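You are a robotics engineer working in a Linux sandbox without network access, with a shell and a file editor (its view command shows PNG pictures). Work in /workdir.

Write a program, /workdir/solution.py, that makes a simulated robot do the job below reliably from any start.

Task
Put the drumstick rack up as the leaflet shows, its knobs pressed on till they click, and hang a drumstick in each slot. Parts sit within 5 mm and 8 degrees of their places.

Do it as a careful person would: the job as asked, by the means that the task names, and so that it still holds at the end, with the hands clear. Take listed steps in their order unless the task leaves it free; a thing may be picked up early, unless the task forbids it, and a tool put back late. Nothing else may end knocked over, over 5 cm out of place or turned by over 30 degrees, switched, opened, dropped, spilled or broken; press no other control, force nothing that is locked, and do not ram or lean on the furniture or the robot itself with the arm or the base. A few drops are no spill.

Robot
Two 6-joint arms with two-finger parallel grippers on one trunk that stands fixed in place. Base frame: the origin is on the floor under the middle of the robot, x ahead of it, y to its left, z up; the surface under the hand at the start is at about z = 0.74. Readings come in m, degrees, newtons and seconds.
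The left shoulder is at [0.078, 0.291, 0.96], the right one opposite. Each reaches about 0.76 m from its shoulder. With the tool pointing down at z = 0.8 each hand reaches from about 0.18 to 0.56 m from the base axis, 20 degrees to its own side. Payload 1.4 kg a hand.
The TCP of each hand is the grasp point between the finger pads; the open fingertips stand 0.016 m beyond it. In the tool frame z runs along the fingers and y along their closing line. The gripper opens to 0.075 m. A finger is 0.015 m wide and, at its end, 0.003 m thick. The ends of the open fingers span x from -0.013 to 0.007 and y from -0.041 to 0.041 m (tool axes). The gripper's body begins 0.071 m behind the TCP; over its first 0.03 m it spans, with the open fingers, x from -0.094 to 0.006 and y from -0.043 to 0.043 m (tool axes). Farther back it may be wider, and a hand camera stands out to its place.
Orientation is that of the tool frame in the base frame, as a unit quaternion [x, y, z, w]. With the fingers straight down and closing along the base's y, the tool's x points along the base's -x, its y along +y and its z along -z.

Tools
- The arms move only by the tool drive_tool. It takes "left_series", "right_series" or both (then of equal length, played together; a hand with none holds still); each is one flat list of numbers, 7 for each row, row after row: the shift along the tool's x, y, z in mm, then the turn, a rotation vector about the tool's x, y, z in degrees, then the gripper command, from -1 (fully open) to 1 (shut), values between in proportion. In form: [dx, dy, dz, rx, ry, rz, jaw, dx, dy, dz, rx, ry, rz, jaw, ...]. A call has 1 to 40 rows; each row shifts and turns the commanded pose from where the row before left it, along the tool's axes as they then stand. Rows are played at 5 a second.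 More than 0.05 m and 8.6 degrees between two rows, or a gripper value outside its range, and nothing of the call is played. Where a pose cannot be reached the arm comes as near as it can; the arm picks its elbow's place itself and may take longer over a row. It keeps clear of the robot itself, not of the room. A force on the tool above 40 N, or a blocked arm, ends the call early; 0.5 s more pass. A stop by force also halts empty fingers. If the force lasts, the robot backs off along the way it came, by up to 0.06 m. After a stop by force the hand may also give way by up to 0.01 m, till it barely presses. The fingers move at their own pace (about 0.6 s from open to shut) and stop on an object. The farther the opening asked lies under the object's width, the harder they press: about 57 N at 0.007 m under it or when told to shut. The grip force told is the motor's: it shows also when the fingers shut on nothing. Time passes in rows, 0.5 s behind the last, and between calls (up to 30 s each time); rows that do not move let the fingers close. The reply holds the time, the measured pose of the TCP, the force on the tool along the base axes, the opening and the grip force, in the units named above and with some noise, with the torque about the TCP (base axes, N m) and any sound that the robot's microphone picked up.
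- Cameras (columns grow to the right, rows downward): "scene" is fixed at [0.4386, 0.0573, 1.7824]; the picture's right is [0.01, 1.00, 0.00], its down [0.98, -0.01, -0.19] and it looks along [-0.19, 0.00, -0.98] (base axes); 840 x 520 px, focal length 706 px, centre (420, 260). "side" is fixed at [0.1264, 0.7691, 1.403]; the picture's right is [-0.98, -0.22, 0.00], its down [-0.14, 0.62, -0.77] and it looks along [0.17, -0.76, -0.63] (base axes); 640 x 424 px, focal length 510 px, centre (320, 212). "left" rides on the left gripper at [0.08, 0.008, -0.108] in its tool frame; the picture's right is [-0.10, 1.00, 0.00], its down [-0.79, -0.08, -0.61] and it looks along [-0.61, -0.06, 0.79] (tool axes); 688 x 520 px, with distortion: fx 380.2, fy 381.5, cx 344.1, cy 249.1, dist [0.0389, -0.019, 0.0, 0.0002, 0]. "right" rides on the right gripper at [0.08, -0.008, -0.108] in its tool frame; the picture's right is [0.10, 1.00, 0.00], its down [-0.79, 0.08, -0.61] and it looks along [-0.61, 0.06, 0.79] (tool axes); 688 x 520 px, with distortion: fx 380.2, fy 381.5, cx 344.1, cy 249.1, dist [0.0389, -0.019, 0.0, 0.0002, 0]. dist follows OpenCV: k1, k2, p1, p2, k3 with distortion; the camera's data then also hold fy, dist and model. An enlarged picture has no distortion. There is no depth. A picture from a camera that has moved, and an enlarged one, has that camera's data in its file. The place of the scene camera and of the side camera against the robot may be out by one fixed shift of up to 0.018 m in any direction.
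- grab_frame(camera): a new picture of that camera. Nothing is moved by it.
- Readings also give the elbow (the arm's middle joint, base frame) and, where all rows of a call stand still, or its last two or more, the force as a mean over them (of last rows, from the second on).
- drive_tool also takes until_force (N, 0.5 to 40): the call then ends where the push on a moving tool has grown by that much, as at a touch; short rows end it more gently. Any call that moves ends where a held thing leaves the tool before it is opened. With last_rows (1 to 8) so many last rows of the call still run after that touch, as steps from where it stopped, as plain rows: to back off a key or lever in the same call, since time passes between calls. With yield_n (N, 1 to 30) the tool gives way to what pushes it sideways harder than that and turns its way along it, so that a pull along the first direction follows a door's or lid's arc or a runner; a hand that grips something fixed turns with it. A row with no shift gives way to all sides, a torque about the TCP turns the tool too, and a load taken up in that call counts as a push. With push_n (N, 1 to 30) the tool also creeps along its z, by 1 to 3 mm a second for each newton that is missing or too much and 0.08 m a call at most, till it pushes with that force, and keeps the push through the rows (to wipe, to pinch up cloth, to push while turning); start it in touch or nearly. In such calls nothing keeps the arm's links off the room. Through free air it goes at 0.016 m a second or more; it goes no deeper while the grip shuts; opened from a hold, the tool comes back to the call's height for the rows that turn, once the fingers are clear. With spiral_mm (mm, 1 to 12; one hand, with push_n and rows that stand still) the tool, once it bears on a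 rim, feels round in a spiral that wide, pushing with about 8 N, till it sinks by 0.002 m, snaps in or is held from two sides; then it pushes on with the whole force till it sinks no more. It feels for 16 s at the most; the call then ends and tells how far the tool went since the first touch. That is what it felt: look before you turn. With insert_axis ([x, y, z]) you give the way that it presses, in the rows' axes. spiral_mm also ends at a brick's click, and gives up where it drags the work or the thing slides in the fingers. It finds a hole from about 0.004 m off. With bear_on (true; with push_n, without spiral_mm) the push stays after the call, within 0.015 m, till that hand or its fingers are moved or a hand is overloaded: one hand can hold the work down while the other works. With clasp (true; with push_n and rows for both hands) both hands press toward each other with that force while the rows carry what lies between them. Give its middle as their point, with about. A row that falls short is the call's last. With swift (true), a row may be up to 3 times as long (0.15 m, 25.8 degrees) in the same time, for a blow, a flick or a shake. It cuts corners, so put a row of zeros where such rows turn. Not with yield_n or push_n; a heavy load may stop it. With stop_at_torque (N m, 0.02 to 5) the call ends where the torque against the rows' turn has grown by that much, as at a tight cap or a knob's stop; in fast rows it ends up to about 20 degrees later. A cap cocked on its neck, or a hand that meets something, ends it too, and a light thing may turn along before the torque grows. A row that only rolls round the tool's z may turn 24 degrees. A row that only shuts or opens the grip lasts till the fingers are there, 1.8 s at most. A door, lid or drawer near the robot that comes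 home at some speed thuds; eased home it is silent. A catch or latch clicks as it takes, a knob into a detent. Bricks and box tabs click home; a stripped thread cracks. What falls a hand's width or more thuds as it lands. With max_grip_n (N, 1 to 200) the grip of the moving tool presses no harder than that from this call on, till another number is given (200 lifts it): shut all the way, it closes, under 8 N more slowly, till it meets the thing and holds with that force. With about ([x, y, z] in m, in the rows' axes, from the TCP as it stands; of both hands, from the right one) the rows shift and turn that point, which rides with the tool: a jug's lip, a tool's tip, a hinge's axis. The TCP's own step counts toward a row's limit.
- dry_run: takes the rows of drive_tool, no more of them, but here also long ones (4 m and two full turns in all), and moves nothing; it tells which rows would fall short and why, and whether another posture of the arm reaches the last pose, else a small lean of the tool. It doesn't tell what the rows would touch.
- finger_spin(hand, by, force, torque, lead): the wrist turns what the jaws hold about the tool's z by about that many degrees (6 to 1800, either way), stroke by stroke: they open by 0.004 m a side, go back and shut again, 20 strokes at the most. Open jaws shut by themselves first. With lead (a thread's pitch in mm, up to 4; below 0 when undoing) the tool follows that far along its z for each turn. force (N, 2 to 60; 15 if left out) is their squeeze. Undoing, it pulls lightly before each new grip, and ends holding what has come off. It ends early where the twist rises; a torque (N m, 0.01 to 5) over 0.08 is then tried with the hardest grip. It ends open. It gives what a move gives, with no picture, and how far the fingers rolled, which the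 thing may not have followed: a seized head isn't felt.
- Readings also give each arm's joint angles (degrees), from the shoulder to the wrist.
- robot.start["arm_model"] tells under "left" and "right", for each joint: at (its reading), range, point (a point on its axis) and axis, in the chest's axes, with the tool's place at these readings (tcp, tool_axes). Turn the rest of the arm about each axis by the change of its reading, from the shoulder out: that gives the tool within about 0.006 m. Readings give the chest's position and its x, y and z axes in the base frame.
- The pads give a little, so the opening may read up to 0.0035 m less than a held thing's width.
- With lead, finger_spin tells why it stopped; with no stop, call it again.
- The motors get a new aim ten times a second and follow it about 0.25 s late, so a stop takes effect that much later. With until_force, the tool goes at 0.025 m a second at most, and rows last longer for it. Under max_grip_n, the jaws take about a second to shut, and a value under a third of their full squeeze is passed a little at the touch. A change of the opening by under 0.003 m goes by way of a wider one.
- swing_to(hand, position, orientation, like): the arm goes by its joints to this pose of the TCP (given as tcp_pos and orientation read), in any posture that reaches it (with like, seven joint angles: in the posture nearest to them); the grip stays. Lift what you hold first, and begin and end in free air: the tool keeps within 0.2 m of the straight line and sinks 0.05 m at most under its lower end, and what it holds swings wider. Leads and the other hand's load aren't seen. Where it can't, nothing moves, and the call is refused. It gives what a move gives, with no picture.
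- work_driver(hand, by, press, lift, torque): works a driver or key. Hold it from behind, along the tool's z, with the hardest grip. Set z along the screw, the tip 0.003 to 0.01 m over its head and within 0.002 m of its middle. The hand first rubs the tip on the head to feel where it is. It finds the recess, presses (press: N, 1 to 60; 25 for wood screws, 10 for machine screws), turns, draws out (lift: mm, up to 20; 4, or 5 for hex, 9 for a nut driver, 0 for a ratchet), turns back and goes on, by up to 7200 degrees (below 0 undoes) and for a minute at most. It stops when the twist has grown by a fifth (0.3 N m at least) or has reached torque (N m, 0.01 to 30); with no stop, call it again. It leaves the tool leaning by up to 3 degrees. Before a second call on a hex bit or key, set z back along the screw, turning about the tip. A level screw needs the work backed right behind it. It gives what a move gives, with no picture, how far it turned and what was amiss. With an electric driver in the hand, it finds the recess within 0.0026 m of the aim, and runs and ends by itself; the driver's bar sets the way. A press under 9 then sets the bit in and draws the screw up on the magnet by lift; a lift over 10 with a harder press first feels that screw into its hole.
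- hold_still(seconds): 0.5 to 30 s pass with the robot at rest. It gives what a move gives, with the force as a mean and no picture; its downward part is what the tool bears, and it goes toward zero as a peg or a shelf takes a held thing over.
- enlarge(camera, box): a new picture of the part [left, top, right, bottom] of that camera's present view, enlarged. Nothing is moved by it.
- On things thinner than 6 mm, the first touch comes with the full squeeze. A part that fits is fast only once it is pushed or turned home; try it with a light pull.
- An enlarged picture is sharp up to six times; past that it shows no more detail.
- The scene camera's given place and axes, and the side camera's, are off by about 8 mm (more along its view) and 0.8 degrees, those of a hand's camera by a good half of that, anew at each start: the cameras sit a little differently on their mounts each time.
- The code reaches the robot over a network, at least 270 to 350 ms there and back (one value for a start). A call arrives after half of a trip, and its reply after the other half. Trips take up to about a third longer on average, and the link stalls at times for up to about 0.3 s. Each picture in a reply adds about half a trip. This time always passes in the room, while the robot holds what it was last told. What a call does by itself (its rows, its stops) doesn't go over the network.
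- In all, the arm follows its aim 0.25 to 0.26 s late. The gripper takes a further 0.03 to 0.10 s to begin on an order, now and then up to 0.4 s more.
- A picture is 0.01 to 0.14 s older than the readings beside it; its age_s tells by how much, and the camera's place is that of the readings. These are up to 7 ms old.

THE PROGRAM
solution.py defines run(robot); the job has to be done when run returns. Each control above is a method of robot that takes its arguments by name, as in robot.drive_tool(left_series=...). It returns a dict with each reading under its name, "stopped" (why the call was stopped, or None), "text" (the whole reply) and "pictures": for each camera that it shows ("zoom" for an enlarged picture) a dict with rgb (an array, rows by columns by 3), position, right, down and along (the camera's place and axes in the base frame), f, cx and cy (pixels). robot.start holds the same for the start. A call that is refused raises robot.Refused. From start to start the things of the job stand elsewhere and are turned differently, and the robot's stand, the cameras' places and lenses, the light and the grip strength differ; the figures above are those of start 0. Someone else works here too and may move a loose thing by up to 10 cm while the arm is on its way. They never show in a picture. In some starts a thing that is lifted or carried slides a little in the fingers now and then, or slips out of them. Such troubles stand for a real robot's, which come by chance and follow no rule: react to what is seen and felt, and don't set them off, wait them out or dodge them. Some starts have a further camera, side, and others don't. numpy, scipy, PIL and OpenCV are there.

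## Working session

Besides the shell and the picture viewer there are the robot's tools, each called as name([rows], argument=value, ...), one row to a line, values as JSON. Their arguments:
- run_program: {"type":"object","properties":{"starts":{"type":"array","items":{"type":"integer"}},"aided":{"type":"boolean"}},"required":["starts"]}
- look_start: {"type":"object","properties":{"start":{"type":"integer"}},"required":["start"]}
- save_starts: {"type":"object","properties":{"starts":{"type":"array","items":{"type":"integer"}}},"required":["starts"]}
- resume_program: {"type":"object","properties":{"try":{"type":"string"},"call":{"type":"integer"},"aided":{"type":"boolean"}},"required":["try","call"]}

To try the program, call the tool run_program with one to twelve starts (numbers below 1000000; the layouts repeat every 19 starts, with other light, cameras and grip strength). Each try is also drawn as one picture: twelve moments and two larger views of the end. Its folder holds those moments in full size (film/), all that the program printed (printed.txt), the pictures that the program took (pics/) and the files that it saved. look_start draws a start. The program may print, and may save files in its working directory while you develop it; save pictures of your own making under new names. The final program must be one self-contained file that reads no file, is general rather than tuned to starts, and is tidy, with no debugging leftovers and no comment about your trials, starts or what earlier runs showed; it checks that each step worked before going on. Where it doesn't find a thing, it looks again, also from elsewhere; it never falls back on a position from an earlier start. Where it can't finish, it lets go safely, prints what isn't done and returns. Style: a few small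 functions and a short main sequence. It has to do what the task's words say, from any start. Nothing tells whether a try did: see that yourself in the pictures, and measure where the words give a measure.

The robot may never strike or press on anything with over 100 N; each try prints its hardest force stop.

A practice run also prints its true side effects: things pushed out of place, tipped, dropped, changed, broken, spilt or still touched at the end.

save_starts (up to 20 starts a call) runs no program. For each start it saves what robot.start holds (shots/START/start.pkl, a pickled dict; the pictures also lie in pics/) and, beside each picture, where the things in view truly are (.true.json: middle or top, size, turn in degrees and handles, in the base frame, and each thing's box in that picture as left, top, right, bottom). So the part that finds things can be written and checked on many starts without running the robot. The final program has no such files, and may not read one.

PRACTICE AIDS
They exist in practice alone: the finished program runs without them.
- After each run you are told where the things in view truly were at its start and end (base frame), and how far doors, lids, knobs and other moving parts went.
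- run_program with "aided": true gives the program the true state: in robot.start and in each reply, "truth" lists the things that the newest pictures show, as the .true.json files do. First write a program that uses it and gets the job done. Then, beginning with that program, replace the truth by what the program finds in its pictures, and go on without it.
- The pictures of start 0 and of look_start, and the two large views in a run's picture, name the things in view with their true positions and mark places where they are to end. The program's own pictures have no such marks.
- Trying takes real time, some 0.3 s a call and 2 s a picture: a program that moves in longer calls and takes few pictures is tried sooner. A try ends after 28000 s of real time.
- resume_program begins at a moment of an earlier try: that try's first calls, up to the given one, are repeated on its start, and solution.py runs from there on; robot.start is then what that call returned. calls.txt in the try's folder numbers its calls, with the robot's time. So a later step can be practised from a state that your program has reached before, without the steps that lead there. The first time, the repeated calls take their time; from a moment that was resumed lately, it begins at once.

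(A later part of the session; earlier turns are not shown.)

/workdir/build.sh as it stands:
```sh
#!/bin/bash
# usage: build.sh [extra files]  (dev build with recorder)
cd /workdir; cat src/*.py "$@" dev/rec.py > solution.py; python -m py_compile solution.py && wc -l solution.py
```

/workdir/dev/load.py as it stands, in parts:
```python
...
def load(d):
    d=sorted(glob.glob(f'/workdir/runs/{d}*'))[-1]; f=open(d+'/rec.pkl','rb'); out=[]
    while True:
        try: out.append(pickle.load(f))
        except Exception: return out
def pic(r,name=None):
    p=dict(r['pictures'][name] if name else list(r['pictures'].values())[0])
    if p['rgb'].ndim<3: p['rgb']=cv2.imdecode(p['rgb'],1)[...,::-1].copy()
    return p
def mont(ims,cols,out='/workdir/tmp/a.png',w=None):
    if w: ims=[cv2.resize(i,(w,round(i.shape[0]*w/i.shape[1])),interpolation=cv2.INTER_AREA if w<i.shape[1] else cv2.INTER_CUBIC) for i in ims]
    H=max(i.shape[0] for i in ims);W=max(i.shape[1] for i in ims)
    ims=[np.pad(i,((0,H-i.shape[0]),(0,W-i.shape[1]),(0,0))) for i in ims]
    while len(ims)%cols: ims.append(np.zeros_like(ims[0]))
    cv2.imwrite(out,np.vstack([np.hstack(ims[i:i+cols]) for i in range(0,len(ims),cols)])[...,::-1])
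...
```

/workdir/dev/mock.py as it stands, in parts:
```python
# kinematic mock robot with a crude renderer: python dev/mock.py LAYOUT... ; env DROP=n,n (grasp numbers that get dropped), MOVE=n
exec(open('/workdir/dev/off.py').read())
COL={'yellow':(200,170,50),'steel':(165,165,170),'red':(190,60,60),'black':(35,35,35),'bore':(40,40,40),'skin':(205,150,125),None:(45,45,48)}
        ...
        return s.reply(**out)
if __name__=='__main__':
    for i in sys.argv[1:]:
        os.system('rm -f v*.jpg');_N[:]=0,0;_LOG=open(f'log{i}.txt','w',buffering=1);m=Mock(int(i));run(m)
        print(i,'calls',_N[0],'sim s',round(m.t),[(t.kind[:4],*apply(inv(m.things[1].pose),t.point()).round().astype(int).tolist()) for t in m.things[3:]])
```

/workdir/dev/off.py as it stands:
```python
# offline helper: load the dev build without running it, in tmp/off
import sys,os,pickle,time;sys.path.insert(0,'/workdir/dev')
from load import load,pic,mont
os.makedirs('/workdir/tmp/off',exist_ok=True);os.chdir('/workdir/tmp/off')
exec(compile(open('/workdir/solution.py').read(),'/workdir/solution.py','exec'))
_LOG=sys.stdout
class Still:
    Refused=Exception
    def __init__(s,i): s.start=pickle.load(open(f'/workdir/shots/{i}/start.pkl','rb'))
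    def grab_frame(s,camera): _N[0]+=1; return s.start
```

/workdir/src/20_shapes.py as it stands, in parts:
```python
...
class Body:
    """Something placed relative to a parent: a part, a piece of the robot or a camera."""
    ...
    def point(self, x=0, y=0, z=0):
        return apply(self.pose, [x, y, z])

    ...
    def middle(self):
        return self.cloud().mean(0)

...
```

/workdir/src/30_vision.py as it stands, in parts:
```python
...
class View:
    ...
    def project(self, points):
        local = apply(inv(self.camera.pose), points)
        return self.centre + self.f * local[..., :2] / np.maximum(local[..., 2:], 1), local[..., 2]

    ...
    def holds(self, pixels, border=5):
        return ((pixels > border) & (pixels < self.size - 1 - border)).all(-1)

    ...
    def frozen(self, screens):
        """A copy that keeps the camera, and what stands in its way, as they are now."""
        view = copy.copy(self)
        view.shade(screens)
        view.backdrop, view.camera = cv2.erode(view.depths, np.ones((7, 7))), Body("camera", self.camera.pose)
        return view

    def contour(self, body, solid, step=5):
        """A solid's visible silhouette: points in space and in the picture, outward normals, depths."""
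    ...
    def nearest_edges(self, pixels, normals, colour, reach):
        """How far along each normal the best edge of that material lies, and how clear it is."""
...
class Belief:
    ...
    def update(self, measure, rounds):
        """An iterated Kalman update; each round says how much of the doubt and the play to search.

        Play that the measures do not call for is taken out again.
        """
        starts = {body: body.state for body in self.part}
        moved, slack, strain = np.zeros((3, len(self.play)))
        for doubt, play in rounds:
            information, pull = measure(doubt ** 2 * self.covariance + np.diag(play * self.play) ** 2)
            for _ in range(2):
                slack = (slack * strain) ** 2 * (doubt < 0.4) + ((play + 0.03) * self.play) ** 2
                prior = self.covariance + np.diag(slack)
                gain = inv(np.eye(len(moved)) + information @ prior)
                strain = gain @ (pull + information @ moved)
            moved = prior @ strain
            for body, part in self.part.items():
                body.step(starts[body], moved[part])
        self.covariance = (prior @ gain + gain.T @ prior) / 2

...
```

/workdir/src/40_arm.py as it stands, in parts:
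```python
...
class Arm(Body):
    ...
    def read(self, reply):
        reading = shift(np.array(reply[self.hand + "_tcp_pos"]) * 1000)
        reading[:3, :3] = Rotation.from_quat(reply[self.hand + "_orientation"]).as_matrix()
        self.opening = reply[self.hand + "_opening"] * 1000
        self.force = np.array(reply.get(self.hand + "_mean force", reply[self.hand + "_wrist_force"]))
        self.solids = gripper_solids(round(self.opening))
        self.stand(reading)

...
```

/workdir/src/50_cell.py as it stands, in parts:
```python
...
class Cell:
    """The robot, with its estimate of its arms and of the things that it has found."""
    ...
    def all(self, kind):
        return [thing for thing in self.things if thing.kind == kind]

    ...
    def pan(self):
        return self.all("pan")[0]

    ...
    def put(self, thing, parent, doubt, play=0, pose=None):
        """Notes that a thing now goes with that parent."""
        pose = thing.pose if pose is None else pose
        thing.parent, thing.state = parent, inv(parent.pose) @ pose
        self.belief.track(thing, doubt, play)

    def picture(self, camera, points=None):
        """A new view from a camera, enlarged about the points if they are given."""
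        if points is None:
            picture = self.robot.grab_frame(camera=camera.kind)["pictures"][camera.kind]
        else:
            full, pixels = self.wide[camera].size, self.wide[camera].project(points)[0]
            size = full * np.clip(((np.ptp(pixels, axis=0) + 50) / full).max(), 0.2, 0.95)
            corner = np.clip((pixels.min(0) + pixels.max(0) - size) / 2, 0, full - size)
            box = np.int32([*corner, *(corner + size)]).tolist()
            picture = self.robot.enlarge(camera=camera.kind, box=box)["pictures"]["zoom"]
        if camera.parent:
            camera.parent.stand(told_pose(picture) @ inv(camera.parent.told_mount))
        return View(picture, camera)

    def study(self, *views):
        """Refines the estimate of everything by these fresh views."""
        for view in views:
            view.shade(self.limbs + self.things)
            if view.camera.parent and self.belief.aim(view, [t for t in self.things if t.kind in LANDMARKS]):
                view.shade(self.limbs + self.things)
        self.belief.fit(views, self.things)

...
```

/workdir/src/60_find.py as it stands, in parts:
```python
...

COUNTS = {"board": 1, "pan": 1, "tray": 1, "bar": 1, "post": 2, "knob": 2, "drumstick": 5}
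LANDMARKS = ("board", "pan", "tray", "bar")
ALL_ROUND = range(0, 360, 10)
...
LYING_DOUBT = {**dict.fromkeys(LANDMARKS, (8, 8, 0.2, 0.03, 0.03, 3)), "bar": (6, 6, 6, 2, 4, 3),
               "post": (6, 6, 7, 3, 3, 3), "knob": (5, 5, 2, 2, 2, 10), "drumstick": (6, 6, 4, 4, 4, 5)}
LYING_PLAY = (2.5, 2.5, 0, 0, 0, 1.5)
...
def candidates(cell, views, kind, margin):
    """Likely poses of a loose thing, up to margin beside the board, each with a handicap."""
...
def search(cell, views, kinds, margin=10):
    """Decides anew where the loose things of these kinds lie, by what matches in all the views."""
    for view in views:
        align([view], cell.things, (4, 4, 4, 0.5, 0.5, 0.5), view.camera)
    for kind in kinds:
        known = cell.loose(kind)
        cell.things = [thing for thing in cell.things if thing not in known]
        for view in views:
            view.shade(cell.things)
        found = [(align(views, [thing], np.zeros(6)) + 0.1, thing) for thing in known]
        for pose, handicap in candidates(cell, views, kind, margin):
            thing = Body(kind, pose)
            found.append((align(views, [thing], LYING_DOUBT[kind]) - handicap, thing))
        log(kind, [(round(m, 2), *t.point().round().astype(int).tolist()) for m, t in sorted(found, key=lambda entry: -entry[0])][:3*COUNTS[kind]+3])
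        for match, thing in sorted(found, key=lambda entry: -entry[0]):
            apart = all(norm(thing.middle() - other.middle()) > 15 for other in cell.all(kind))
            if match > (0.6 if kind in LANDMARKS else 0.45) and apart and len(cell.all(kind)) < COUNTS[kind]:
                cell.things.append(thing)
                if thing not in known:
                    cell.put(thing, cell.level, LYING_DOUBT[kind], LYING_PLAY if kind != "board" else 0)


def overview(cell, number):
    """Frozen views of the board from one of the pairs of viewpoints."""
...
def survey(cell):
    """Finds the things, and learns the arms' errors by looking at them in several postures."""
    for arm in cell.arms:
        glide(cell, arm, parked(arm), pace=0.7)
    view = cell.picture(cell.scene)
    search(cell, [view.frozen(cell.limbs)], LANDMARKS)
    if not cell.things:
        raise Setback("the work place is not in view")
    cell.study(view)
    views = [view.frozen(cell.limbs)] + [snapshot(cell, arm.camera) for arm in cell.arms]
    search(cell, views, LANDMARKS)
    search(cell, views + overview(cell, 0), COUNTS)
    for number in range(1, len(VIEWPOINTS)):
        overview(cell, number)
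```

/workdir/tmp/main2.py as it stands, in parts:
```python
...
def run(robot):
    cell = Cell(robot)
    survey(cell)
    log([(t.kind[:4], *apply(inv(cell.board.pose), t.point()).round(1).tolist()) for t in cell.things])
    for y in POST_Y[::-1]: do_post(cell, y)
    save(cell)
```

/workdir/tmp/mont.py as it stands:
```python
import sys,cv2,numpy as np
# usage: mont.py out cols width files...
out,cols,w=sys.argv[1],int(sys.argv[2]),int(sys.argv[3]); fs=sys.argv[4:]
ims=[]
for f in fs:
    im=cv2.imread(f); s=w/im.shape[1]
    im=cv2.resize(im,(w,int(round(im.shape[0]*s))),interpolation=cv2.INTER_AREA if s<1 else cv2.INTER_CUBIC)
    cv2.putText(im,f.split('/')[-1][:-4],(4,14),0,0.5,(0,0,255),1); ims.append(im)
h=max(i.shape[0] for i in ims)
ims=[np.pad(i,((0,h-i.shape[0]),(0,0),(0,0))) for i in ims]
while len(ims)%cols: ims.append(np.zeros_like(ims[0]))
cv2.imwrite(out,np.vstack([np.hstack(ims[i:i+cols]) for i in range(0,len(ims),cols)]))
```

View /workdir/tmp/a.png

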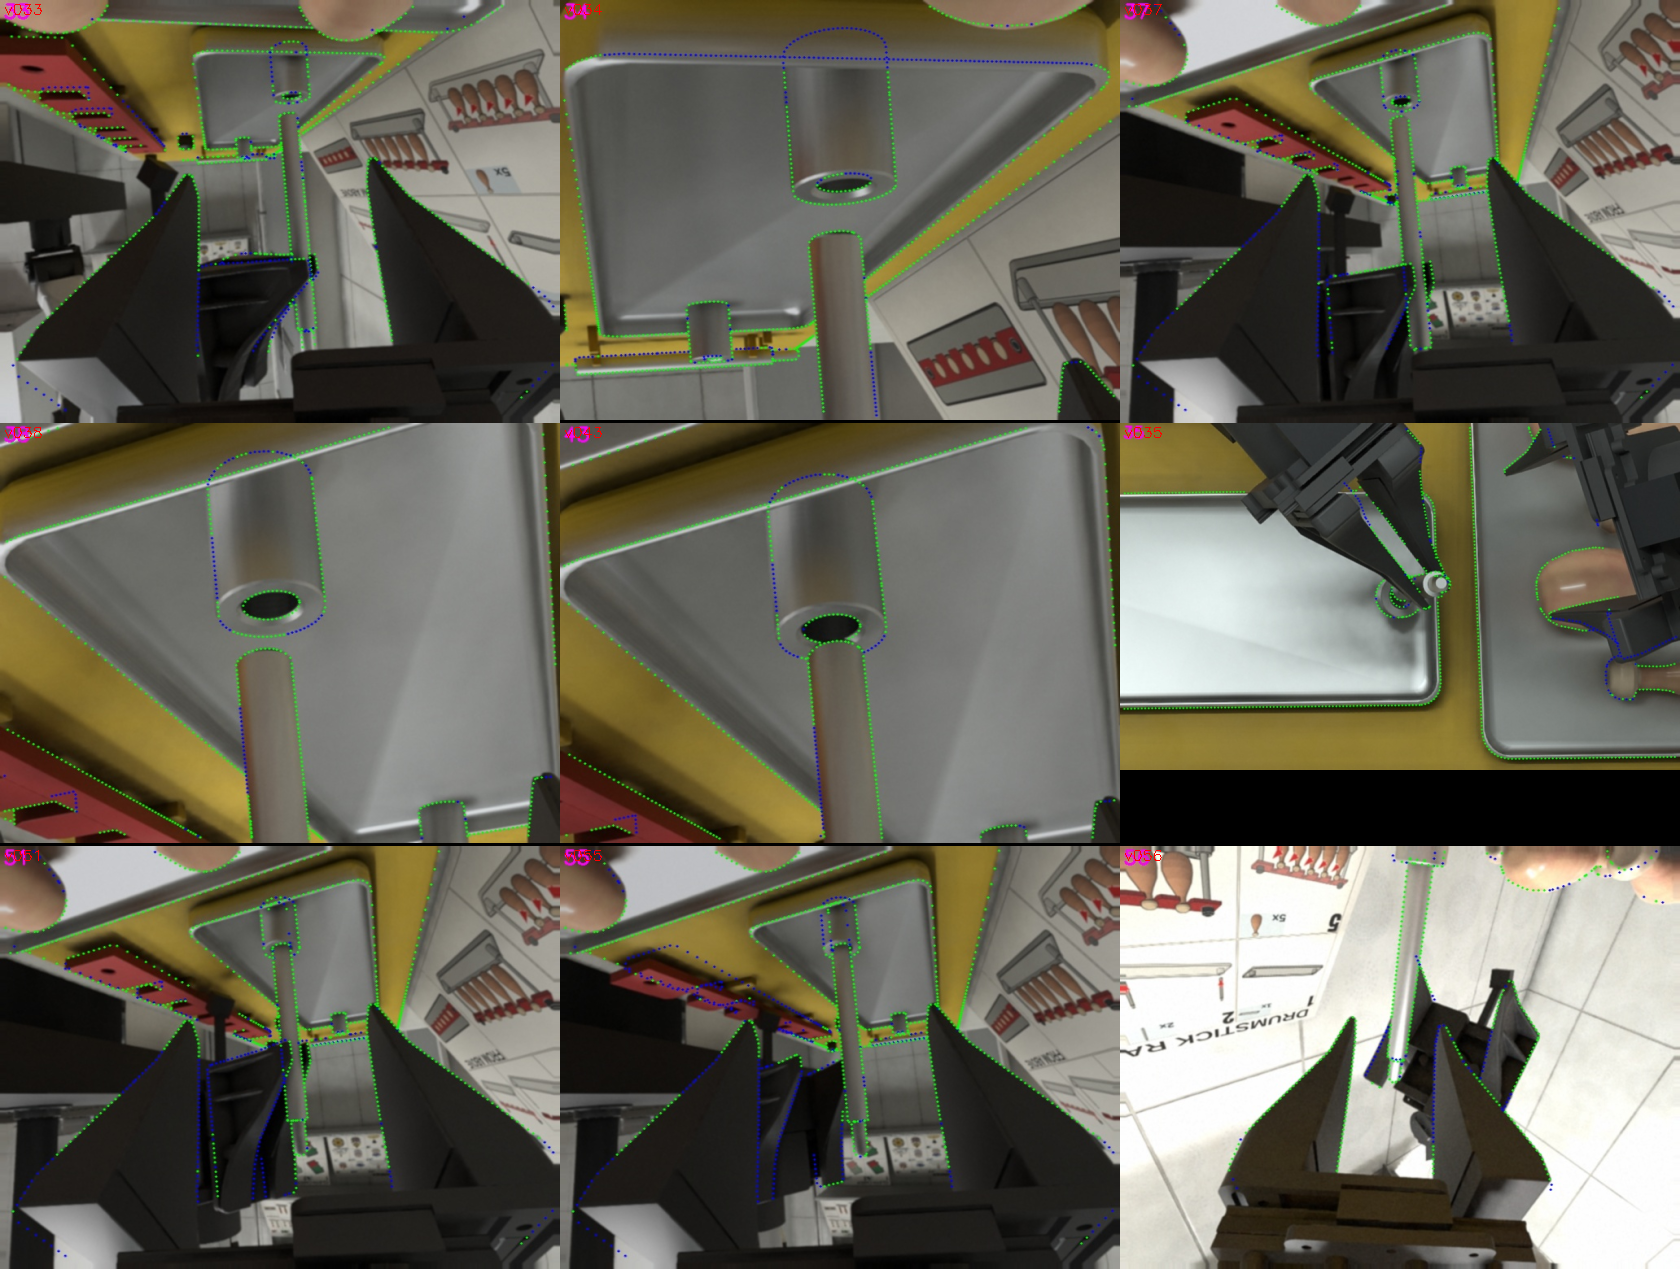

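View /workdir/tmp/b.png

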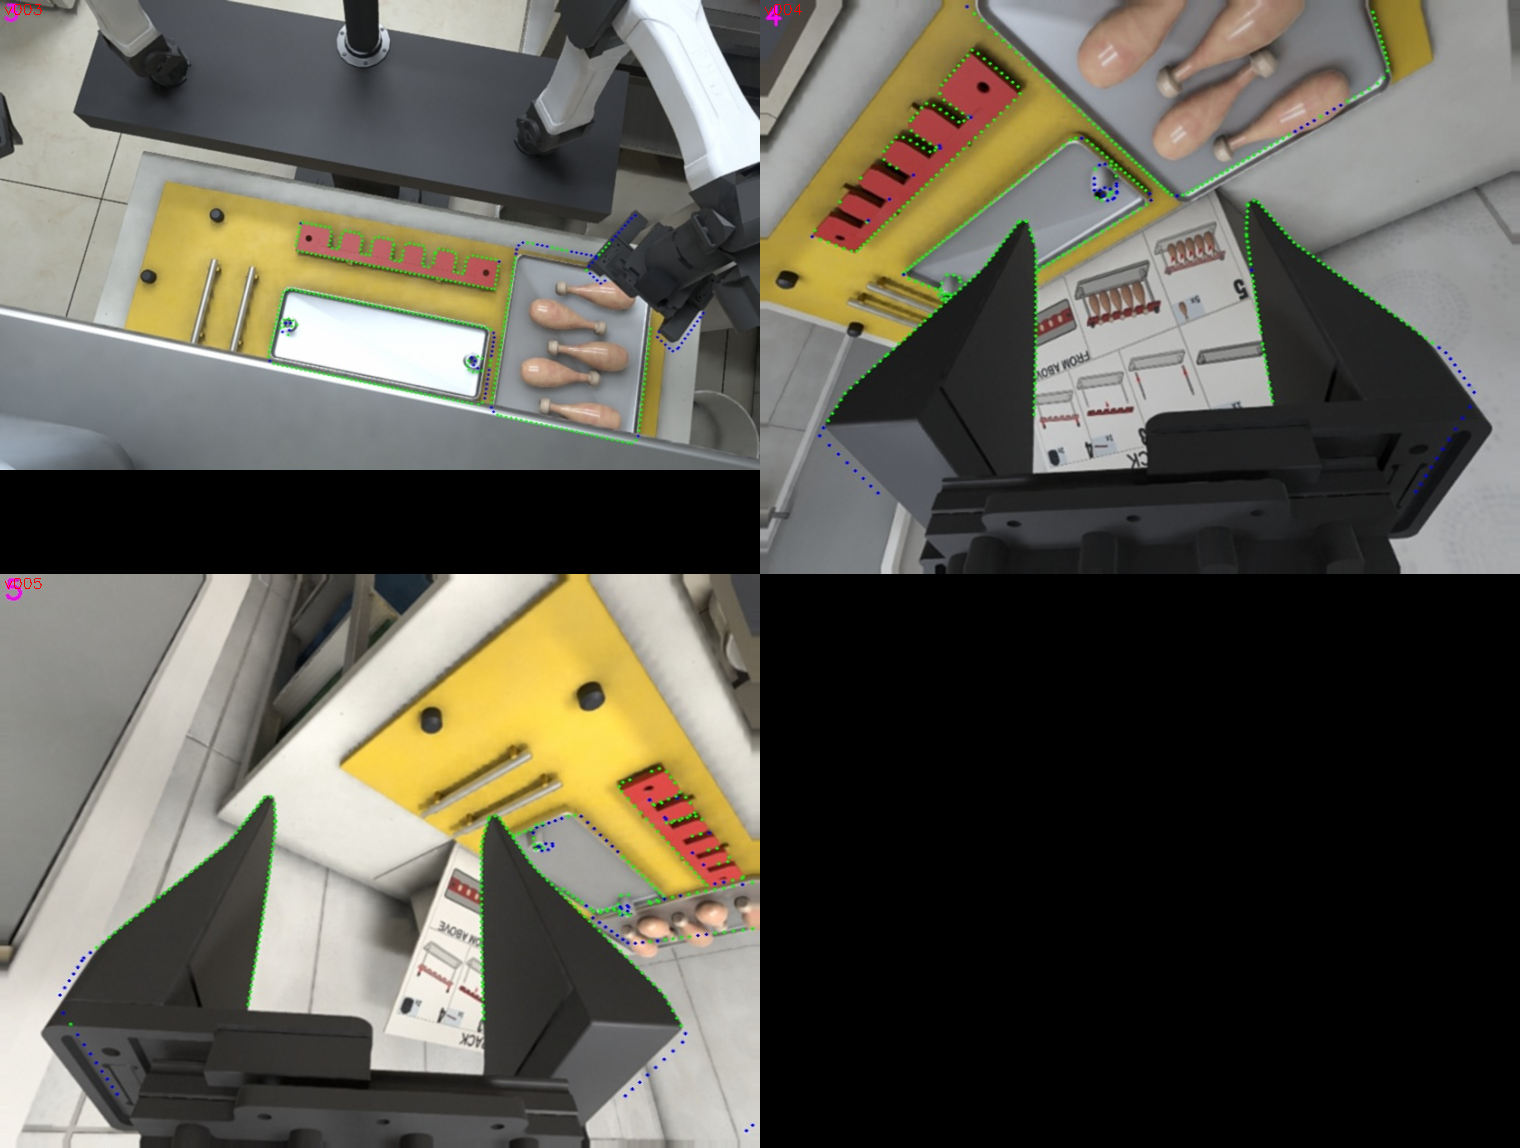

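```bash
cd /workdir; cat > tmp/q.py <<'E'
import sys;sys.path.insert(0,'/workdir/dev')
from load import *
R=load('008_start0')
for n,i,k,r in R:
    if i in(65,66): print(n,i,np.reshape(k['right_series'],(-1,7))[:,[0,1,2,6]].tolist(),r['stopped'],r['text'][:1200])
print([k for k in R[-1][3]])
for d in ('007_start16','007_start14'):
    print([(n[:4],k.get('camera','')) for n,i,k,r in load(d)])
print(R[3][3].get('truth'))
E
python tmp/q.py | cut -c1-2500
```

```text
drive_tool 65 [[0.0, 0.0, 0.0, 1.0], [0.0, 0.0, 0.0, 1.0]] None time_s: 138.8
left_tcp_pos: [0.4362, 0.2337, 0.8665]
left_orientation: [0.729, 0.569, -0.316, 0.214]
left_wrist_force: [-0.4, -0.2, 0.2]
left_mean force: [-0.49, -0.18, -0.01]
left_moment: [-0.03, 0.02, -0.01]
left_opening: 0.075
left_grip_force: 0.0
left_joint angles: [-2.1, 39.8, 0.0, 81.7, 77.1, 48.5, -113.2]
left_elbow: [0.2489, 0.3071, 1.163]
right_tcp_pos: [0.4382, -0.2727, 0.7763]
right_orientation: [0.043, 0.999, 0.005, -0.03]
right_wrist_force: [2.9, -0.4, 0.0]
right_mean force: [4.46, -0.19, -0.37]
right_moment: [-0.04, 0.06, -0.03]
right_opening: 0.011
right_grip_force: 57.1
right_joint angles: [2.9, 48.2, 0.0, 84.7, 50.5, 89.1, 7.7]
right_elbow: [0.276, -0.2894, 1.1361]
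right joints allow a turn about the tool's z of: [110.0, -130.0]
chest position: [-0.0001, -0.0, 0.9601]
chest axes: [[1.0, 0.0, 0.0], [0.0, 1.0, 0.0], [0.0, 0.0, 1.0]]
drive_tool 66 [[0.496, 0.002, -8.973, 1.0], [0.496, 0.002, -8.973, 1.0], [0.497, 0.002, -8.973, 1.0], [0.497, 0.002, -8.973, 1.0], [0.497, 0.001, -8.973, 1.0], [0.0, 0.0, 0.0, 1.0]] None time_s: 140.8
left_tcp_pos: [0.4362, 0.2337, 0.8665]
left_orientation: [0.729, 0.569, -0.316, 0.214]
left_wrist_force: [-1.0, -0.6, 0.6]
left_moment: [-0.06, -0.02, 0.03]
left_opening: 0.075
left_grip_force: 0.1
left_joint angles: [-2.1, 39.8, 0.0, 81.7, 77.1, 48.5, -113.2]
left_elbow: [0.2489, 0.3071, 1.163]
right_tcp_pos: [0.4387, -0.2734, 0.8189]
right_orientation: [0.044, 0.999, 0.005, -0.028]
right_wrist_force: [0.2, 0.5, -2.2]
right_moment: [0.0, -0.04, -0.01]
right_opening: 0.0
right_grip_force: 43.7
right_joint angles: [2.7, 43.6, 0.0, 82.2, 57.3, 89.1, 7.7]
right_elbow: [0.2622, -0.2899, 1.1509]
right joints allow a turn about the tool's z of: [110.0, -130.0]
chest position: [-0.0001, -0.0, 0.9601]
chest axes: [[1.0, 0.0, 0.0], [0.0, 1.0, 0.0], [0.0, 0.0, 1.0]]
['stopped', 'text', 'time_s', 'left_tcp_pos', 'left_orientation', 'left_wrist_force', 'left_moment', 'left_opening', 'left_grip_force', 'left_joint angles', 'left_elbow', 'right_tcp_pos', 'right_orientation', 'right_wrist_force', 'right_moment', 'right_opening', 'right_grip_force', 'right_joint angles', 'right_elbow', "right joints allow a turn about the tool's z of", 'chest position', 'chest axes', 'truth', 'pictures']
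[('star', ''), ('driv', ''), ('driv', ''), ('grab', 'scene')]
[('star', ''), ('driv', ''), ('driv', ''), ('grab', 'scene')]
[{'name': 'rack post', 'centre': [0.42, -0.211, 0.77], 'size': [0.012, 0.012, 0.16], 'yaw': -90.0, 'tilt': 90, 'foot_top_z': [0.763, 0.777]}, {'name': 'rack post', 'centre': [0.42, -0.276, 0.77], 'size': [0.012, 0.012, 0.16], 'yaw': -90.0, 'tilt': 90, 'foot_top_z': [0.763, 0.777]}, {'name': 'slotted bar', 'centre': [0.275, 0.02, 0.766], 'size': [0.336, 0.048, 0.009], 'yaw': -90.0, 'tilt': 0, 'foot_top_z': [0.762, 0.771]}, {'name': 'chicken drumstick', 'centre': [0.273, 0.349, 0.775], 'size': [0.046, 0.038, 0.126], 'yaw': 3.0, 'tilt': 94, 'foot_top_z': [0.751, 0.799]}, {'name': 'chicken drumstick', 'centre': [0.324, 0.311, 0.775], 'size': [0.046, 0.038, 0.126], 'yaw': 176.0, 'tilt': 94, 'foot_top_z': [0.751, 0.799]}, {'name': 'chicken drumstick', 'centre': [0.372, 0.349, 0.775], 'size': [0.046, 0.038, 0.126], 'yaw': 2.0, 'tilt': 94, 'foot_top_z': [0.751, 0.799]}, {'name': 'chicken drumstick', 'centre': [0.415, 0.311, 0.775], 'size': [0.046, 0.038, 0.126], 'yaw': -175.0, 'tilt': 94, 'foot_top_z': [0.751, 0.799]}, {'name': 'chicken drumstick', 'centre': [0.468, 0.349, 0.775], 'size': [0.046, 0.038, 0.126], 'yaw': -2.0, 'tilt': 94, 'foot_top_z': [0.751, 0.799]}, {'name': 'post knob', 'centre': [0.333, -0.11, 0.764], 'size': [0.022, 0.022, 0.02], 'yaw': 165.0, 'tilt': 0, 'foot_top_z': [0.754, 0.774]}, {'name': 'post knob', 'centre': [0.254, -0.278, 0.764], 'size': [0.022, 0.022, 0.02], 'yaw': -41.0, 'tilt': 0, 'foot_top_z': [0.754, 0.774]}, {'name': 'steel chicken tray', 'centre': [0.37, 0.33, 0.761], 'size': [0.23, 0.28, 0.014], 'yaw': -90.0, 'tilt': 0, 'foot_top_z': [0.754, 0.768]}]
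```

```bash
cd /workdir; cat > dev/replay.py <<'E'
# replays a recorded try through the present build, whatever the arguments: python dev/replay.py RUN [last call]
exec(open('/workdir/dev/off.py').read())
class Done(BaseException): pass
class Replay:
    class Refused(Exception): pass
    def __init__(s,d,last=10**9):
        s.R=[r for r in load(d) if r[3] is not None];s.k=1;s.last=last;s.start=s.un(s.R[0][3]);s.prev=s.start
    def un(s,r): return {**r,'pictures':{c:pic(r,c) for c in r['pictures']}}
    def drive_tool(s,**k):
        if s.k>=len(s.R) or s.k>s.last: raise Done
        if s.R[s.k][0]=='drive_tool': s.prev=s.un(s.R[s.k][3]);s.k+=1
        _N[0]=s.k-1;return s.prev
    def grab_frame(s,camera,box=None):
        while s.k<len(s.R) and not(s.R[s.k][2].get('camera')==camera and ('box' in s.R[s.k][2])==(box is not None)):
            if s.R[s.k][0]=='drive_tool':
                s.prev=s.un(s.R[s.k][3])
                for a in CELL[0].arms: a.read(s.prev)
            s.k+=1
        if s.k>=len(s.R) or s.k>s.last: raise Done
        s.k+=1;_N[0]=s.k-1;return s.un(s.R[s.k-1][3])
    enlarge=grab_frame
CELL=[None];_ci=Cell.__init__
def _init(c,r): CELL[0]=c;_ci(c,r)
Cell.__init__=_init
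def replay(d,last=10**9):
    os.system('rm -f v*.jpg')
    try: run(Replay(d,last))
    except Done: pass
    return CELL[0]
if __name__=='__main__':
    c=replay(sys.argv[1],*map(int,sys.argv[2:]))
    print([(t.kind[:4],*t.point().round(1).tolist()) for t in c.things])
E
python - <<'E'
import re
p='/workdir/src/60_find.py';s=open(p).read()
s=s.replace('''LANDMARKS = ("board", "pan", "tray", "bar")''','''LANDMARKS = ("bar", "board", "pan", "tray")''')
s=s.replace('''COUNTS = {"board": 1, "pan": 1, "tray": 1, "bar": 1,''','''COUNTS = {"bar": 1, "board": 1, "pan": 1, "tray": 1,''')
a=s.index('    view = cell.picture(cell.scene)\n');b=s.index('    search(cell, views + overview(cell, 0), COUNTS)')
s=s[:a]+'''    views = [cell.picture(camera) for camera in cell.wide]
    for kind in LANDMARKS:
        search(cell, [view.frozen(cell.limbs) for view in views[:3 if cell.things else 1]], [kind])
        if cell.things:
            cell.study(*views)
    views = [view.frozen(cell.limbs) for view in views]
'''+s[b:]
open(p,'w').write(s)
E
./build.sh tmp/main2.py; python dev/replay.py 008_start16 | cut -c1-250;  python dev/replay.py 008_start0 5 | cut -c1-250
```

```text
1200 solution.py
[5 7s] bar [(0.92, 257, 129, 747), (0.71, 258, 181, 752), (0.67, 257, 76, 752), (0.54, 259, 234, 755)]
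[5 7s]   study ['scene', 'left', 'right'] bar:0.94 L[-9.4, 5.3, -3.0] R[-7.7, 1.0, -2.9] 0.2s
[5 7s] board [(0.21, 355, 278, 754), (0.15, 333, -118, 754), (0.14, 350, 130, 754)]
[5 7s]   study ['scene', 'left', 'right'] bar:0.95 L[0.4, 0.8, -1.0] R[0.1, -1.1, 0.1] 0.2s
[5 7s] pan [(0.62, 397, 137, 753), (0.38, 541, 175, 753), (0.37, 420, 378, 753), (0.31, 534, 49, 753)]
[5 7s]   study ['scene', 'left', 'right'] bar:0.96 pan:0.63 L[-4.0, 0.3, -0.3] R[-1.4, 1.3, 4.7] 0.2s
[5 7s] tray [(0.67, 348, 435, 751), (0.49, 335, -268, 751), (0.47, 610, 211, 751), (0.39, 336, -218, 751)]
[5 7s]   study ['scene', 'left', 'right'] bar:0.95 pan:0.66 tray:0.82 L[0.4, 0.3, -1.9] R[2.2, 1.1, 0.3] 0.2s
[5 7s] Traceback (most recent call last):
  File "/workdir/solution.py", line 1169, in run
    try: _run(r)
         ~~~~^^^
  File "/workdir/solution.py", line 1114, in run
    survey(cell)
    ~~~~~~^^^^^^
  File "/workdir/solution.py", line 963, in survey
    search(cell, views + overview(cell, 0), COUNTS)
                         ~~~~~~~~^^^^^^^^^
  File "/workdir/solution.py", line 940, in overview
    tool = arm.looking(cell.board.point(20, -s * aside), distance, s * yaw, pitch, s * roll)
                       ^^^^^^^^^^
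  File "/workdir/solution.py", line 683, in board
    return self.all("board")[0]
           ~~~~~~~~~~~~~~~~~^^^
IndexError: list index out of range

EXC IndexError: list index out of range
[5 7s] real 4 s {'drive_tool': [2, 0.0], 'grab_frame': [3, 0.0]} cpu 5
[('bar', 259.1, 128.0, 749.8), ('pan', 400.3, 133.6, 749.5), ('tray', 347.6, 436.2, 749.5)]
[5 6s] bar [(0.97, 281, 17, 750), (0.7, 282, -36, 754), (0.7, 282, 70, 753), (0.54, 282, 123, 755)]
[5 6s]   study ['scene', 'left', 'right'] bar:0.94 L[13.1, 12.4, 2.6] R[2.9, -2.6, -0.4] 0.2s
[5 6s] board [(0.46, 374, 41, 754), (0.42, 371, -235, 754), (0.33, 372, -156, 754), (0.0, 38, 60, 754)]
[5 6s]   study ['scene', 'left', 'right'] bar:0.95 L[-0.8, -0.1, 0.9] R[0.8, 0.2, -0.3] 0.2s
[5 6s] pan [(0.53, 423, 30, 753), (0.33, 575, 34, 753), (0.32, 425, 232, 754), (0.3, 294, 265, 753)]
[5 6s]   study ['scene', 'left', 'right'] bar:0.95 L[0.2, -0.2, -0.1] R[0.4, 0.3, -0.3] 0.1s
[5 6s] tray [(0.62, 378, 324, 754), (0.49, 544, 323, 754), (0.43, 543, -361, 754), (0.42, 517, 364, 754)]
[5 6s]   study ['scene', 'left', 'right'] bar:0.94 tray:0.98 L[-2.0, -2.1, 4.8] R[-2.5, -0.3, 1.6] 0.1s
[5 6s] Traceback (most recent call last):
  File "/workdir/solution.py", line 1169, in run
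    try: _run(r)
         ~~~~^^^
  File "/workdir/solution.py", line 1114, in run
    survey(cell)
    ~~~~~~^^^^^^
  File "/workdir/solution.py", line 963, in survey
    search(cell, views + overview(cell, 0), COUNTS)
                         ~~~~~~~~^^^^^^^^^
  File "/workdir/solution.py", line 940, in overview
    tool = arm.looking(cell.board.point(20, -s * aside), distance, s * yaw, pitch, s * roll)
                       ^^^^^^^^^^
  File "/workdir/solution.py", line 683, in board
    return self.all("board")[0]
           ~~~~~~~~~~~~~~~~~^^^
IndexError: list index out of range

EXC IndexError: list index out of range
[5 6s] real 4 s {'drive_tool': [2, 0.0], 'grab_frame': [3, 0.0]} cpu 5
[('bar', 280.8, 19.4, 754.9), ('tray', 380.2, 328.4, 747.0)]
```

```bash
cd /workdir; python - <<'E'
p='/workdir/src/60_find.py';s=open(p).read()
a=s.index('    views = [cell.picture(camera) for camera in cell.wide]');b=s.index('    search(cell, views + overview(cell, 0), COUNTS)')
s=s[:a]+'''    views = [cell.picture(camera) for camera in cell.wide]
    for kind in ("bar", "pan"):
        for pose, _ in list(candidates(cell, [views[0].frozen(cell.limbs)], kind, 0))[:1]:
            cell.add(Body(kind, pose))
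    cell.study(views[0])
    cell.study(*views)
    views = [view.frozen(cell.limbs) for view in views]
    search(cell, views, LANDMARKS)
'''+s[b:]
s=s.replace('''                cell.things.append(thing)
                if thing not in known:
                    cell.put(thing, cell.level, LYING_DOUBT[kind], LYING_PLAY if kind != "board" else 0)
''','''                (cell.things.append if thing in known else cell.add)(thing)
''')
open(p,'w').write(s)
p='/workdir/src/50_cell.py';s=open(p).read()
s=s.replace('''    def picture(self, camera, points=None):''','''    def add(self, thing):
        self.things.append(thing)
        self.put(thing, self.level, LYING_DOUBT[thing.kind], LYING_PLAY if thing.kind != "board" else 0)

    def picture(self, camera, points=None):''')
open(p,'w').write(s)
p='/workdir/src/30_vision.py';s=open(p).read()
s=s.replace("slack = (slack * strain) ** 2 *","slack = (slack * strain / 2) ** 2 *")
open(p,'w').write(s)
E
./build.sh tmp/main2.py; python dev/replay.py 008_start16 | cut -c1-250; python tmp/mont.py tmp/b.png 3 560 tmp/off/v00{3,4,5}.jpg; python dev/replay.py 008_start0 | grep -v "  study" | cut -c1-250
```

```text
1204 solution.py
[5 7s]   study ['scene'] bar:0.98 pan:0.84 L[0.0, 0.0, 0.0] R[0.0, 0.0, 0.0] 0.1s
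[5 7s]   study ['scene', 'left', 'right'] bar:0.93 pan:0.96 L[-9.2, 3.8, -0.5] R[-10.8, 4.6, 4.7] 0.4s
[5 7s] bar [(1.02, 262, 127, 755), (0.92, 263, 126, 755), (0.68, 262, 73, 755), (0.54, 262, 20, 755), (0.39, 262, -33, 755)]
[5 7s] board [(0.63, 357, 147, 745), (0.48, 358, 307, 745), (0.46, 357, -116, 745), (0.2, 79, 37, 745)]
[5 7s] pan [(1.05, 408, 126, 745), (0.94, 408, 126, 745), (0.42, 419, 378, 745), (0.4, 291, 132, 745), (0.26, 276, 378, 745)]
[5 7s] tray [(0.82, 351, 436, 745), (0.61, 419, 437, 745), (0.56, 345, 206, 745), (0.4, 345, 70, 745)]
[6 7s] real 6 s {'drive_tool': [2, 0.0], 'grab_frame': [3, 0.0]} cpu 6
[('bar', 262.4, 126.6, 755.1), ('boar', 357.4, 146.9, 745.4), ('pan', 408.5, 126.1, 745.4), ('tray', 351.2, 436.4, 745.4)]
[5 6s] bar [(1.0, 284, 18, 757), (0.9, 284, 18, 757), (0.68, 283, -35, 757), (0.56, 283, -89, 757), (0.44, 282, -141, 757)]
[5 6s] board [(0.92, 380, 38, 749), (0.69, 376, -226, 749), (0.0, 38, 66, 749), (0.0, 38, -54, 749)]
[5 6s] pan [(1.06, 430, 16, 749), (0.96, 430, 16, 749), (0.5, 305, 385, 749), (0.41, 448, 270, 749), (0.35, 300, 269, 749)]
[5 6s] tray [(0.98, 383, 326, 749), (0.69, 274, 327, 749), (0.46, 355, 97, 749), (0.4, 354, -37, 749)]
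[9 25s] bar [(0.96, 285, 18, 759), (0.88, 285, 18, 760), (0.69, 285, 71, 760), (0.68, 284, -35, 760), (0.59, 283, -88, 760)]
[9 25s] board [(0.99, 380, 37, 751), (0.88, 380, 37, 751), (0.65, 377, -231, 751), (0.0, 38, 66, 751), (0.0, 38, -54, 751)]
[9 25s] pan [(0.96, 430, 16, 751), (0.74, 430, 6, 751), (0.47, 304, 385, 751), (0.37, 448, 268, 751), (0.32, 300, 270, 751)]
[9 25s] tray [(1.02, 375, 327, 751), (0.98, 383, 327, 751), (0.75, 275, 328, 751), (0.44, 363, 98, 751), (0.44, 353, -39, 751)]
[9 25s] post [(0.75, 347, -279, 765), (0.7, 348, -214, 766), (0.63, 507, -281, 765), (0.6, 508, -216, 766), (0.59, 249, 279, 758), (0.51, 252, 437, 762), (0.39, 482, 411, 762), (0.39, 471, 254, 764), (0.35, 305, 414, 760)]
[9 25s] knob [(0.85, 341, -113, 751), (0.71, 341, -113, 767), (0.61, 260, -280, 766), (0.61, 260, -280, 749), (0.53, 331, -114, 761), (0.49, 270, -284, 761), (0.22, 344, 367, 751), (0.19, 430, -135, 753), (0.16, 480, 291, 752)]
[9 25s] drumstick [(0.86, 341, 361, 768), (0.78, 423, 360, 768), (0.77, 289, 294, 767), (0.77, 387, 293, 768), (0.69, 478, 292, 768), (0.4, 437, 198, 768), (0.35, 330, 200, 769), (0.09, 495, -90, 768)]
[19 54s] [('bar', -95.1, -19.3, 8.2), ('boar', -0.0, 0.0, 0.0), ('pan', 50.1, -19.3, -0.1), ('tray', -9.2, 290.9, -0.1), ('post', -29.2, -314.8, 16.8), ('post', -28.3, -250.2, 16.1), ('knob', -36.9, -149.1, -0.2), ('knob', -116.8, -318.8, 15.0), ('dr
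[19 54s] grasp post 11.7 right ((0, 0, 99), 0, -5, 8.5)
[24 64s] at grasp [ 0.05  0.01 -0.35 -0.02 -0.12  0.17] [-0.48 -0.25  1.53]
[25 66s] opening 11.0 [-1.69 -0.59  1.27]
[27 68s] grip [ 0.12  0.05  0.06  0.   -0.03 -0.1 ] [ 0.5 -0.3 -2.8]
[27 68s] way 12 [ 58.29  46.83 115.21 -70.2  107.46   7.63]
[30 86s] predicted [-0.02 -1.63 42.05 -0.68  0.44 -0.51] sig [2.86 2.63 2.47] F [-1.69 -3.36  0.62]
[31 86s] own [-0.22 -1.63 40.95 -0.62  0.51 -0.25] sig [2.5  2.3  2.42] F [-1.69 -3.36  0.62]
[31 86s] watch left from [-52.69 196.65  51.51]
[33 90s] wide 1 [-2.95 -1.45 40.25 -0.72  0.7  -0.33] sig [0.52 1.41 0.67] F [-0.8 -1.6  0.1]
[34 90s] zoom 1 [-2.88 -1.68 40.27 -0.76  0.72 -0.29] sig [0.4  1.32 0.44] F [-0.8 -1.6  0.1]
[35 90s] scene [-3.2  -0.68 40.53 -0.61  0.64 -0.21] sig [0.3  0.52 0.34] F [-0.8 -1.6  0.1]
[35 90s] watch left from [ 48.77 182.01  92.71]
[37 97s] wide 2 [-2.82 -0.43 40.65 -0.68  0.42 -0.21] sig [0.28 0.48 0.33] F [-0.8 -0.5 -0.3]
[38 97s] zoom 2 [-2.86 -0.27 40.54 -0.68  0.39 -0.22] sig [0.23 0.49 0.3 ] F [-0.8 -0.5 -0.3]
[39 100s] settle [ 0.88 -0.13 36.67  0.03  0.06 -0.53] sig [0.33 0.55 0.44] F [-1.41 -1.11  0.76]
[40 101s] settle [ 0.88 -0.32 35.47  0.15  0.01 -0.43] sig [0.35 0.57 0.47] F [-0.61  0.01  0.89]
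[41 102s] settle [ 0.61 -2.02 33.94 -0.53  0.29 -0.16] sig [0.38 0.59 0.5 ] F [ 0.2   1.05 -3.99]
[42 104s] settle [-0.21 -0.78 34.02 -0.35  0.27 -0.15] sig [0.39 0.6  0.52] F [ 0.48  1.04 -2.4 ]
[43 104s] zoom 3 [ 0.09 -0.81 33.83 -0.34  0.19 -0.2 ] sig [0.25 0.6  0.41] F [ 0.48  1.04 -2.4 ]
[44 106s] down 32 [-0.65 -0.74 33.12 -0.41  0.16 -0.12] sig [0.26 0.61 0.42] F [-0.8  1.3 -1.1]
[45 107s] down 27 [-0.09  1.04 27.48  0.22  0.04 -0.24] sig [0.35 0.66 0.53] F [-2.6 -3.5  2.1]
[46 108s] down 20 [ 2.14  1.41 26.46  0.77 -0.54 -0.3 ] sig [0.41 0.7  0.6 ] F [-0.1 -1.8  3.5]
[47 110s] down 10 [ 0.96  0.99 12.18  0.28 -0.11 -0.25] sig [0.48 0.76 0.69] F [ 0.1 -1.2  1.1]
[48 112s] down 3 [-0.15  0.23  1.58 -0.17  0.15 -0.26] sig [0.52 0.81 0.74] F [-0.9 -2.   1.2]
[49 113s] down -1 [-0.25 -0.46 -0.82 -0.06  0.11 -0.16] sig [0.54 0.83 0.77] F [1.8 2.4 0.5]
[50 114s] down -4 [ 0.77  0.09 -1.1   0.24 -0.04 -0.28] sig [0.55 0.84 0.79] F [-0.4 -0.6  0.2]
[51 114s] wide 3 [ 0.2   1.01 -0.72  0.36 -0.07 -0.2 ] sig [0.38 0.69 0.59] F [-0.4 -0.6  0.2]
[52 116s] relaxed [-0.4   1.15 -0.33  0.27 -0.02 -0.1 ] sig [0.39 0.7  0.59] F [ 1.1  2.3 -0.9]
[56 120s] released [-0.39  1.29  0.1  -0.26  0.42 -0.1 ] sig [0.34 0.43 0.54] F [ 2.8  1.3 -3. ]
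[56 120s] grasp post 4.041088952801688 right ((0, 0, 99), 0, -5, 8.5)
[64 137s] at grasp [ 0.62 -0.49  0.26 -0.03 -0.14 -0.13] [ 4.24 -0.19 -1.66]
[65 139s] opening 11.0 [ 4.46 -0.19 -0.37]
[66 141s] Traceback (most recent call last):
  File "/workdir/solution.py", line 1173, in run
    try: _run(r)
         ~~~~^^^
  File "/workdir/solution.py", line 1120, in run
    for y in POST_Y[::-1]: do_post(cell, y)
                           ~~~~~~~^^^^^^^^^
  File "/workdir/solution.py", line 1085, in do_post
    pick(cell, arm, post, grasp)
    ~~~~^^^^^^^^^^^^^^^^^^^^^^^^
  File "/workdir/solution.py", line 1047, in pick
    glide(cell, arm, LIFT @ arm.pose, pace=0.2)
    ~~~~~^^^^^^^^^^^^^^^^^^^^^^^^^^^^^^^^^^^^^^
  File "/workdir/solution.py", line 852, in glide
    return cell.drive(arm, arm.rows([reading], pace) + STILL * wait, **options)
           ~~~~~~~~~~^^^^^^^^^^^^^^^^^^^^^^^^^^^^^^^^^^^^^^^^^^^^^^^^^^^^^^^^^^
  File "/workdir/solution.py", line 743, in drive
    raise Setback(f"the {arm.load.kind} slipped out of the fingers")
Setback: the post slipped out of the fingers

EXC Setback: the post slipped out of the fingers
[66 141s] real 34 s {'drive_tool': [41, 0.0], 'grab_frame': [21, 0.0], 'enlarge': [4, 0.0]} cpu 31
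[('bar', 283.9, 17.4, 761.1), ('boar', 379.6, 35.7, 753.2), ('pan', 429.8, 16.0, 753.0), ('tray', 373.2, 326.6, 753.0), ('post', 347.0, -279.5, 811.0), ('post', 430.6, 167.3, 757.1), ('knob', 341.6, -113.0, 752.7), ('knob', 260.9, -280.2, 770.8), ('d
```

```bash
cd /workdir; cat > tmp/q.py <<'E'
__name__='x'
exec(open('/workdir/dev/replay.py').read())
_LOG=open('/dev/null','w')
ims=[];ims2=[]
_s=Cell.study
def crop(v,c,p,r,w=200):
    px,d=v.project(p);h=int(r*v.f/d)
    if not v.holds(px,10) : return
    k=w/(2*h);M=np.array([[k,0,w/2-k*px[0]],[0,k,w/2-k*px[1]]])
    im=cv2.warpAffine(np.clip(v.rgb,0,255).astype('u1'),M,(w,w),flags=cv2.INTER_CUBIC)
    for b in c.things:
        for s in b.solids:
            P,q,n,d=v.contour(b,s)
            if not len(P): continue
            off,cl=v.nearest_edges(q,n,s.colour,1.5);hit=(cl>.08)&(abs(off)<.6+1.5*np.hypot(.5,s.slack*v.f/d))
            for a,hh in zip(q@M[:,:2].T+M[:,2],hit): cv2.circle(im,tuple(np.int32(a*16)),16,(0,255,0) if hh else (0,0,255),-1,cv2.LINE_AA,4)
    cv2.putText(im,str(v.n),(2,14),0,.5,(255,0,255),1);return im
def st(c,*vs):
    _s(c,*vs)
    for v in vs:
        for k in c.all('knob'):
            im=crop(v,c,k.middle(),24)
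            if im is not None and v.n<40: ims.append(im)
        if v.n==35: ims2.append(crop(v,c,c.pan.point(0,160,34),40,600))
        if v.n==38: ims2.append(crop(v,c,c.pan.point(0,150,24),30,600))
Cell.study=st
replay('008_start0',39)
mont(ims,6,'/workdir/tmp/a.png');mont(ims2,2,'/workdir/tmp/b.png')
a,b=cv2.imread('/workdir/tmp/a.png'),cv2.imread('/workdir/tmp/b.png');cv2.imwrite('/workdir/tmp/a.png',np.vstack([a,b]))
E
python tmp/q.py
```

```text
(no output)
```

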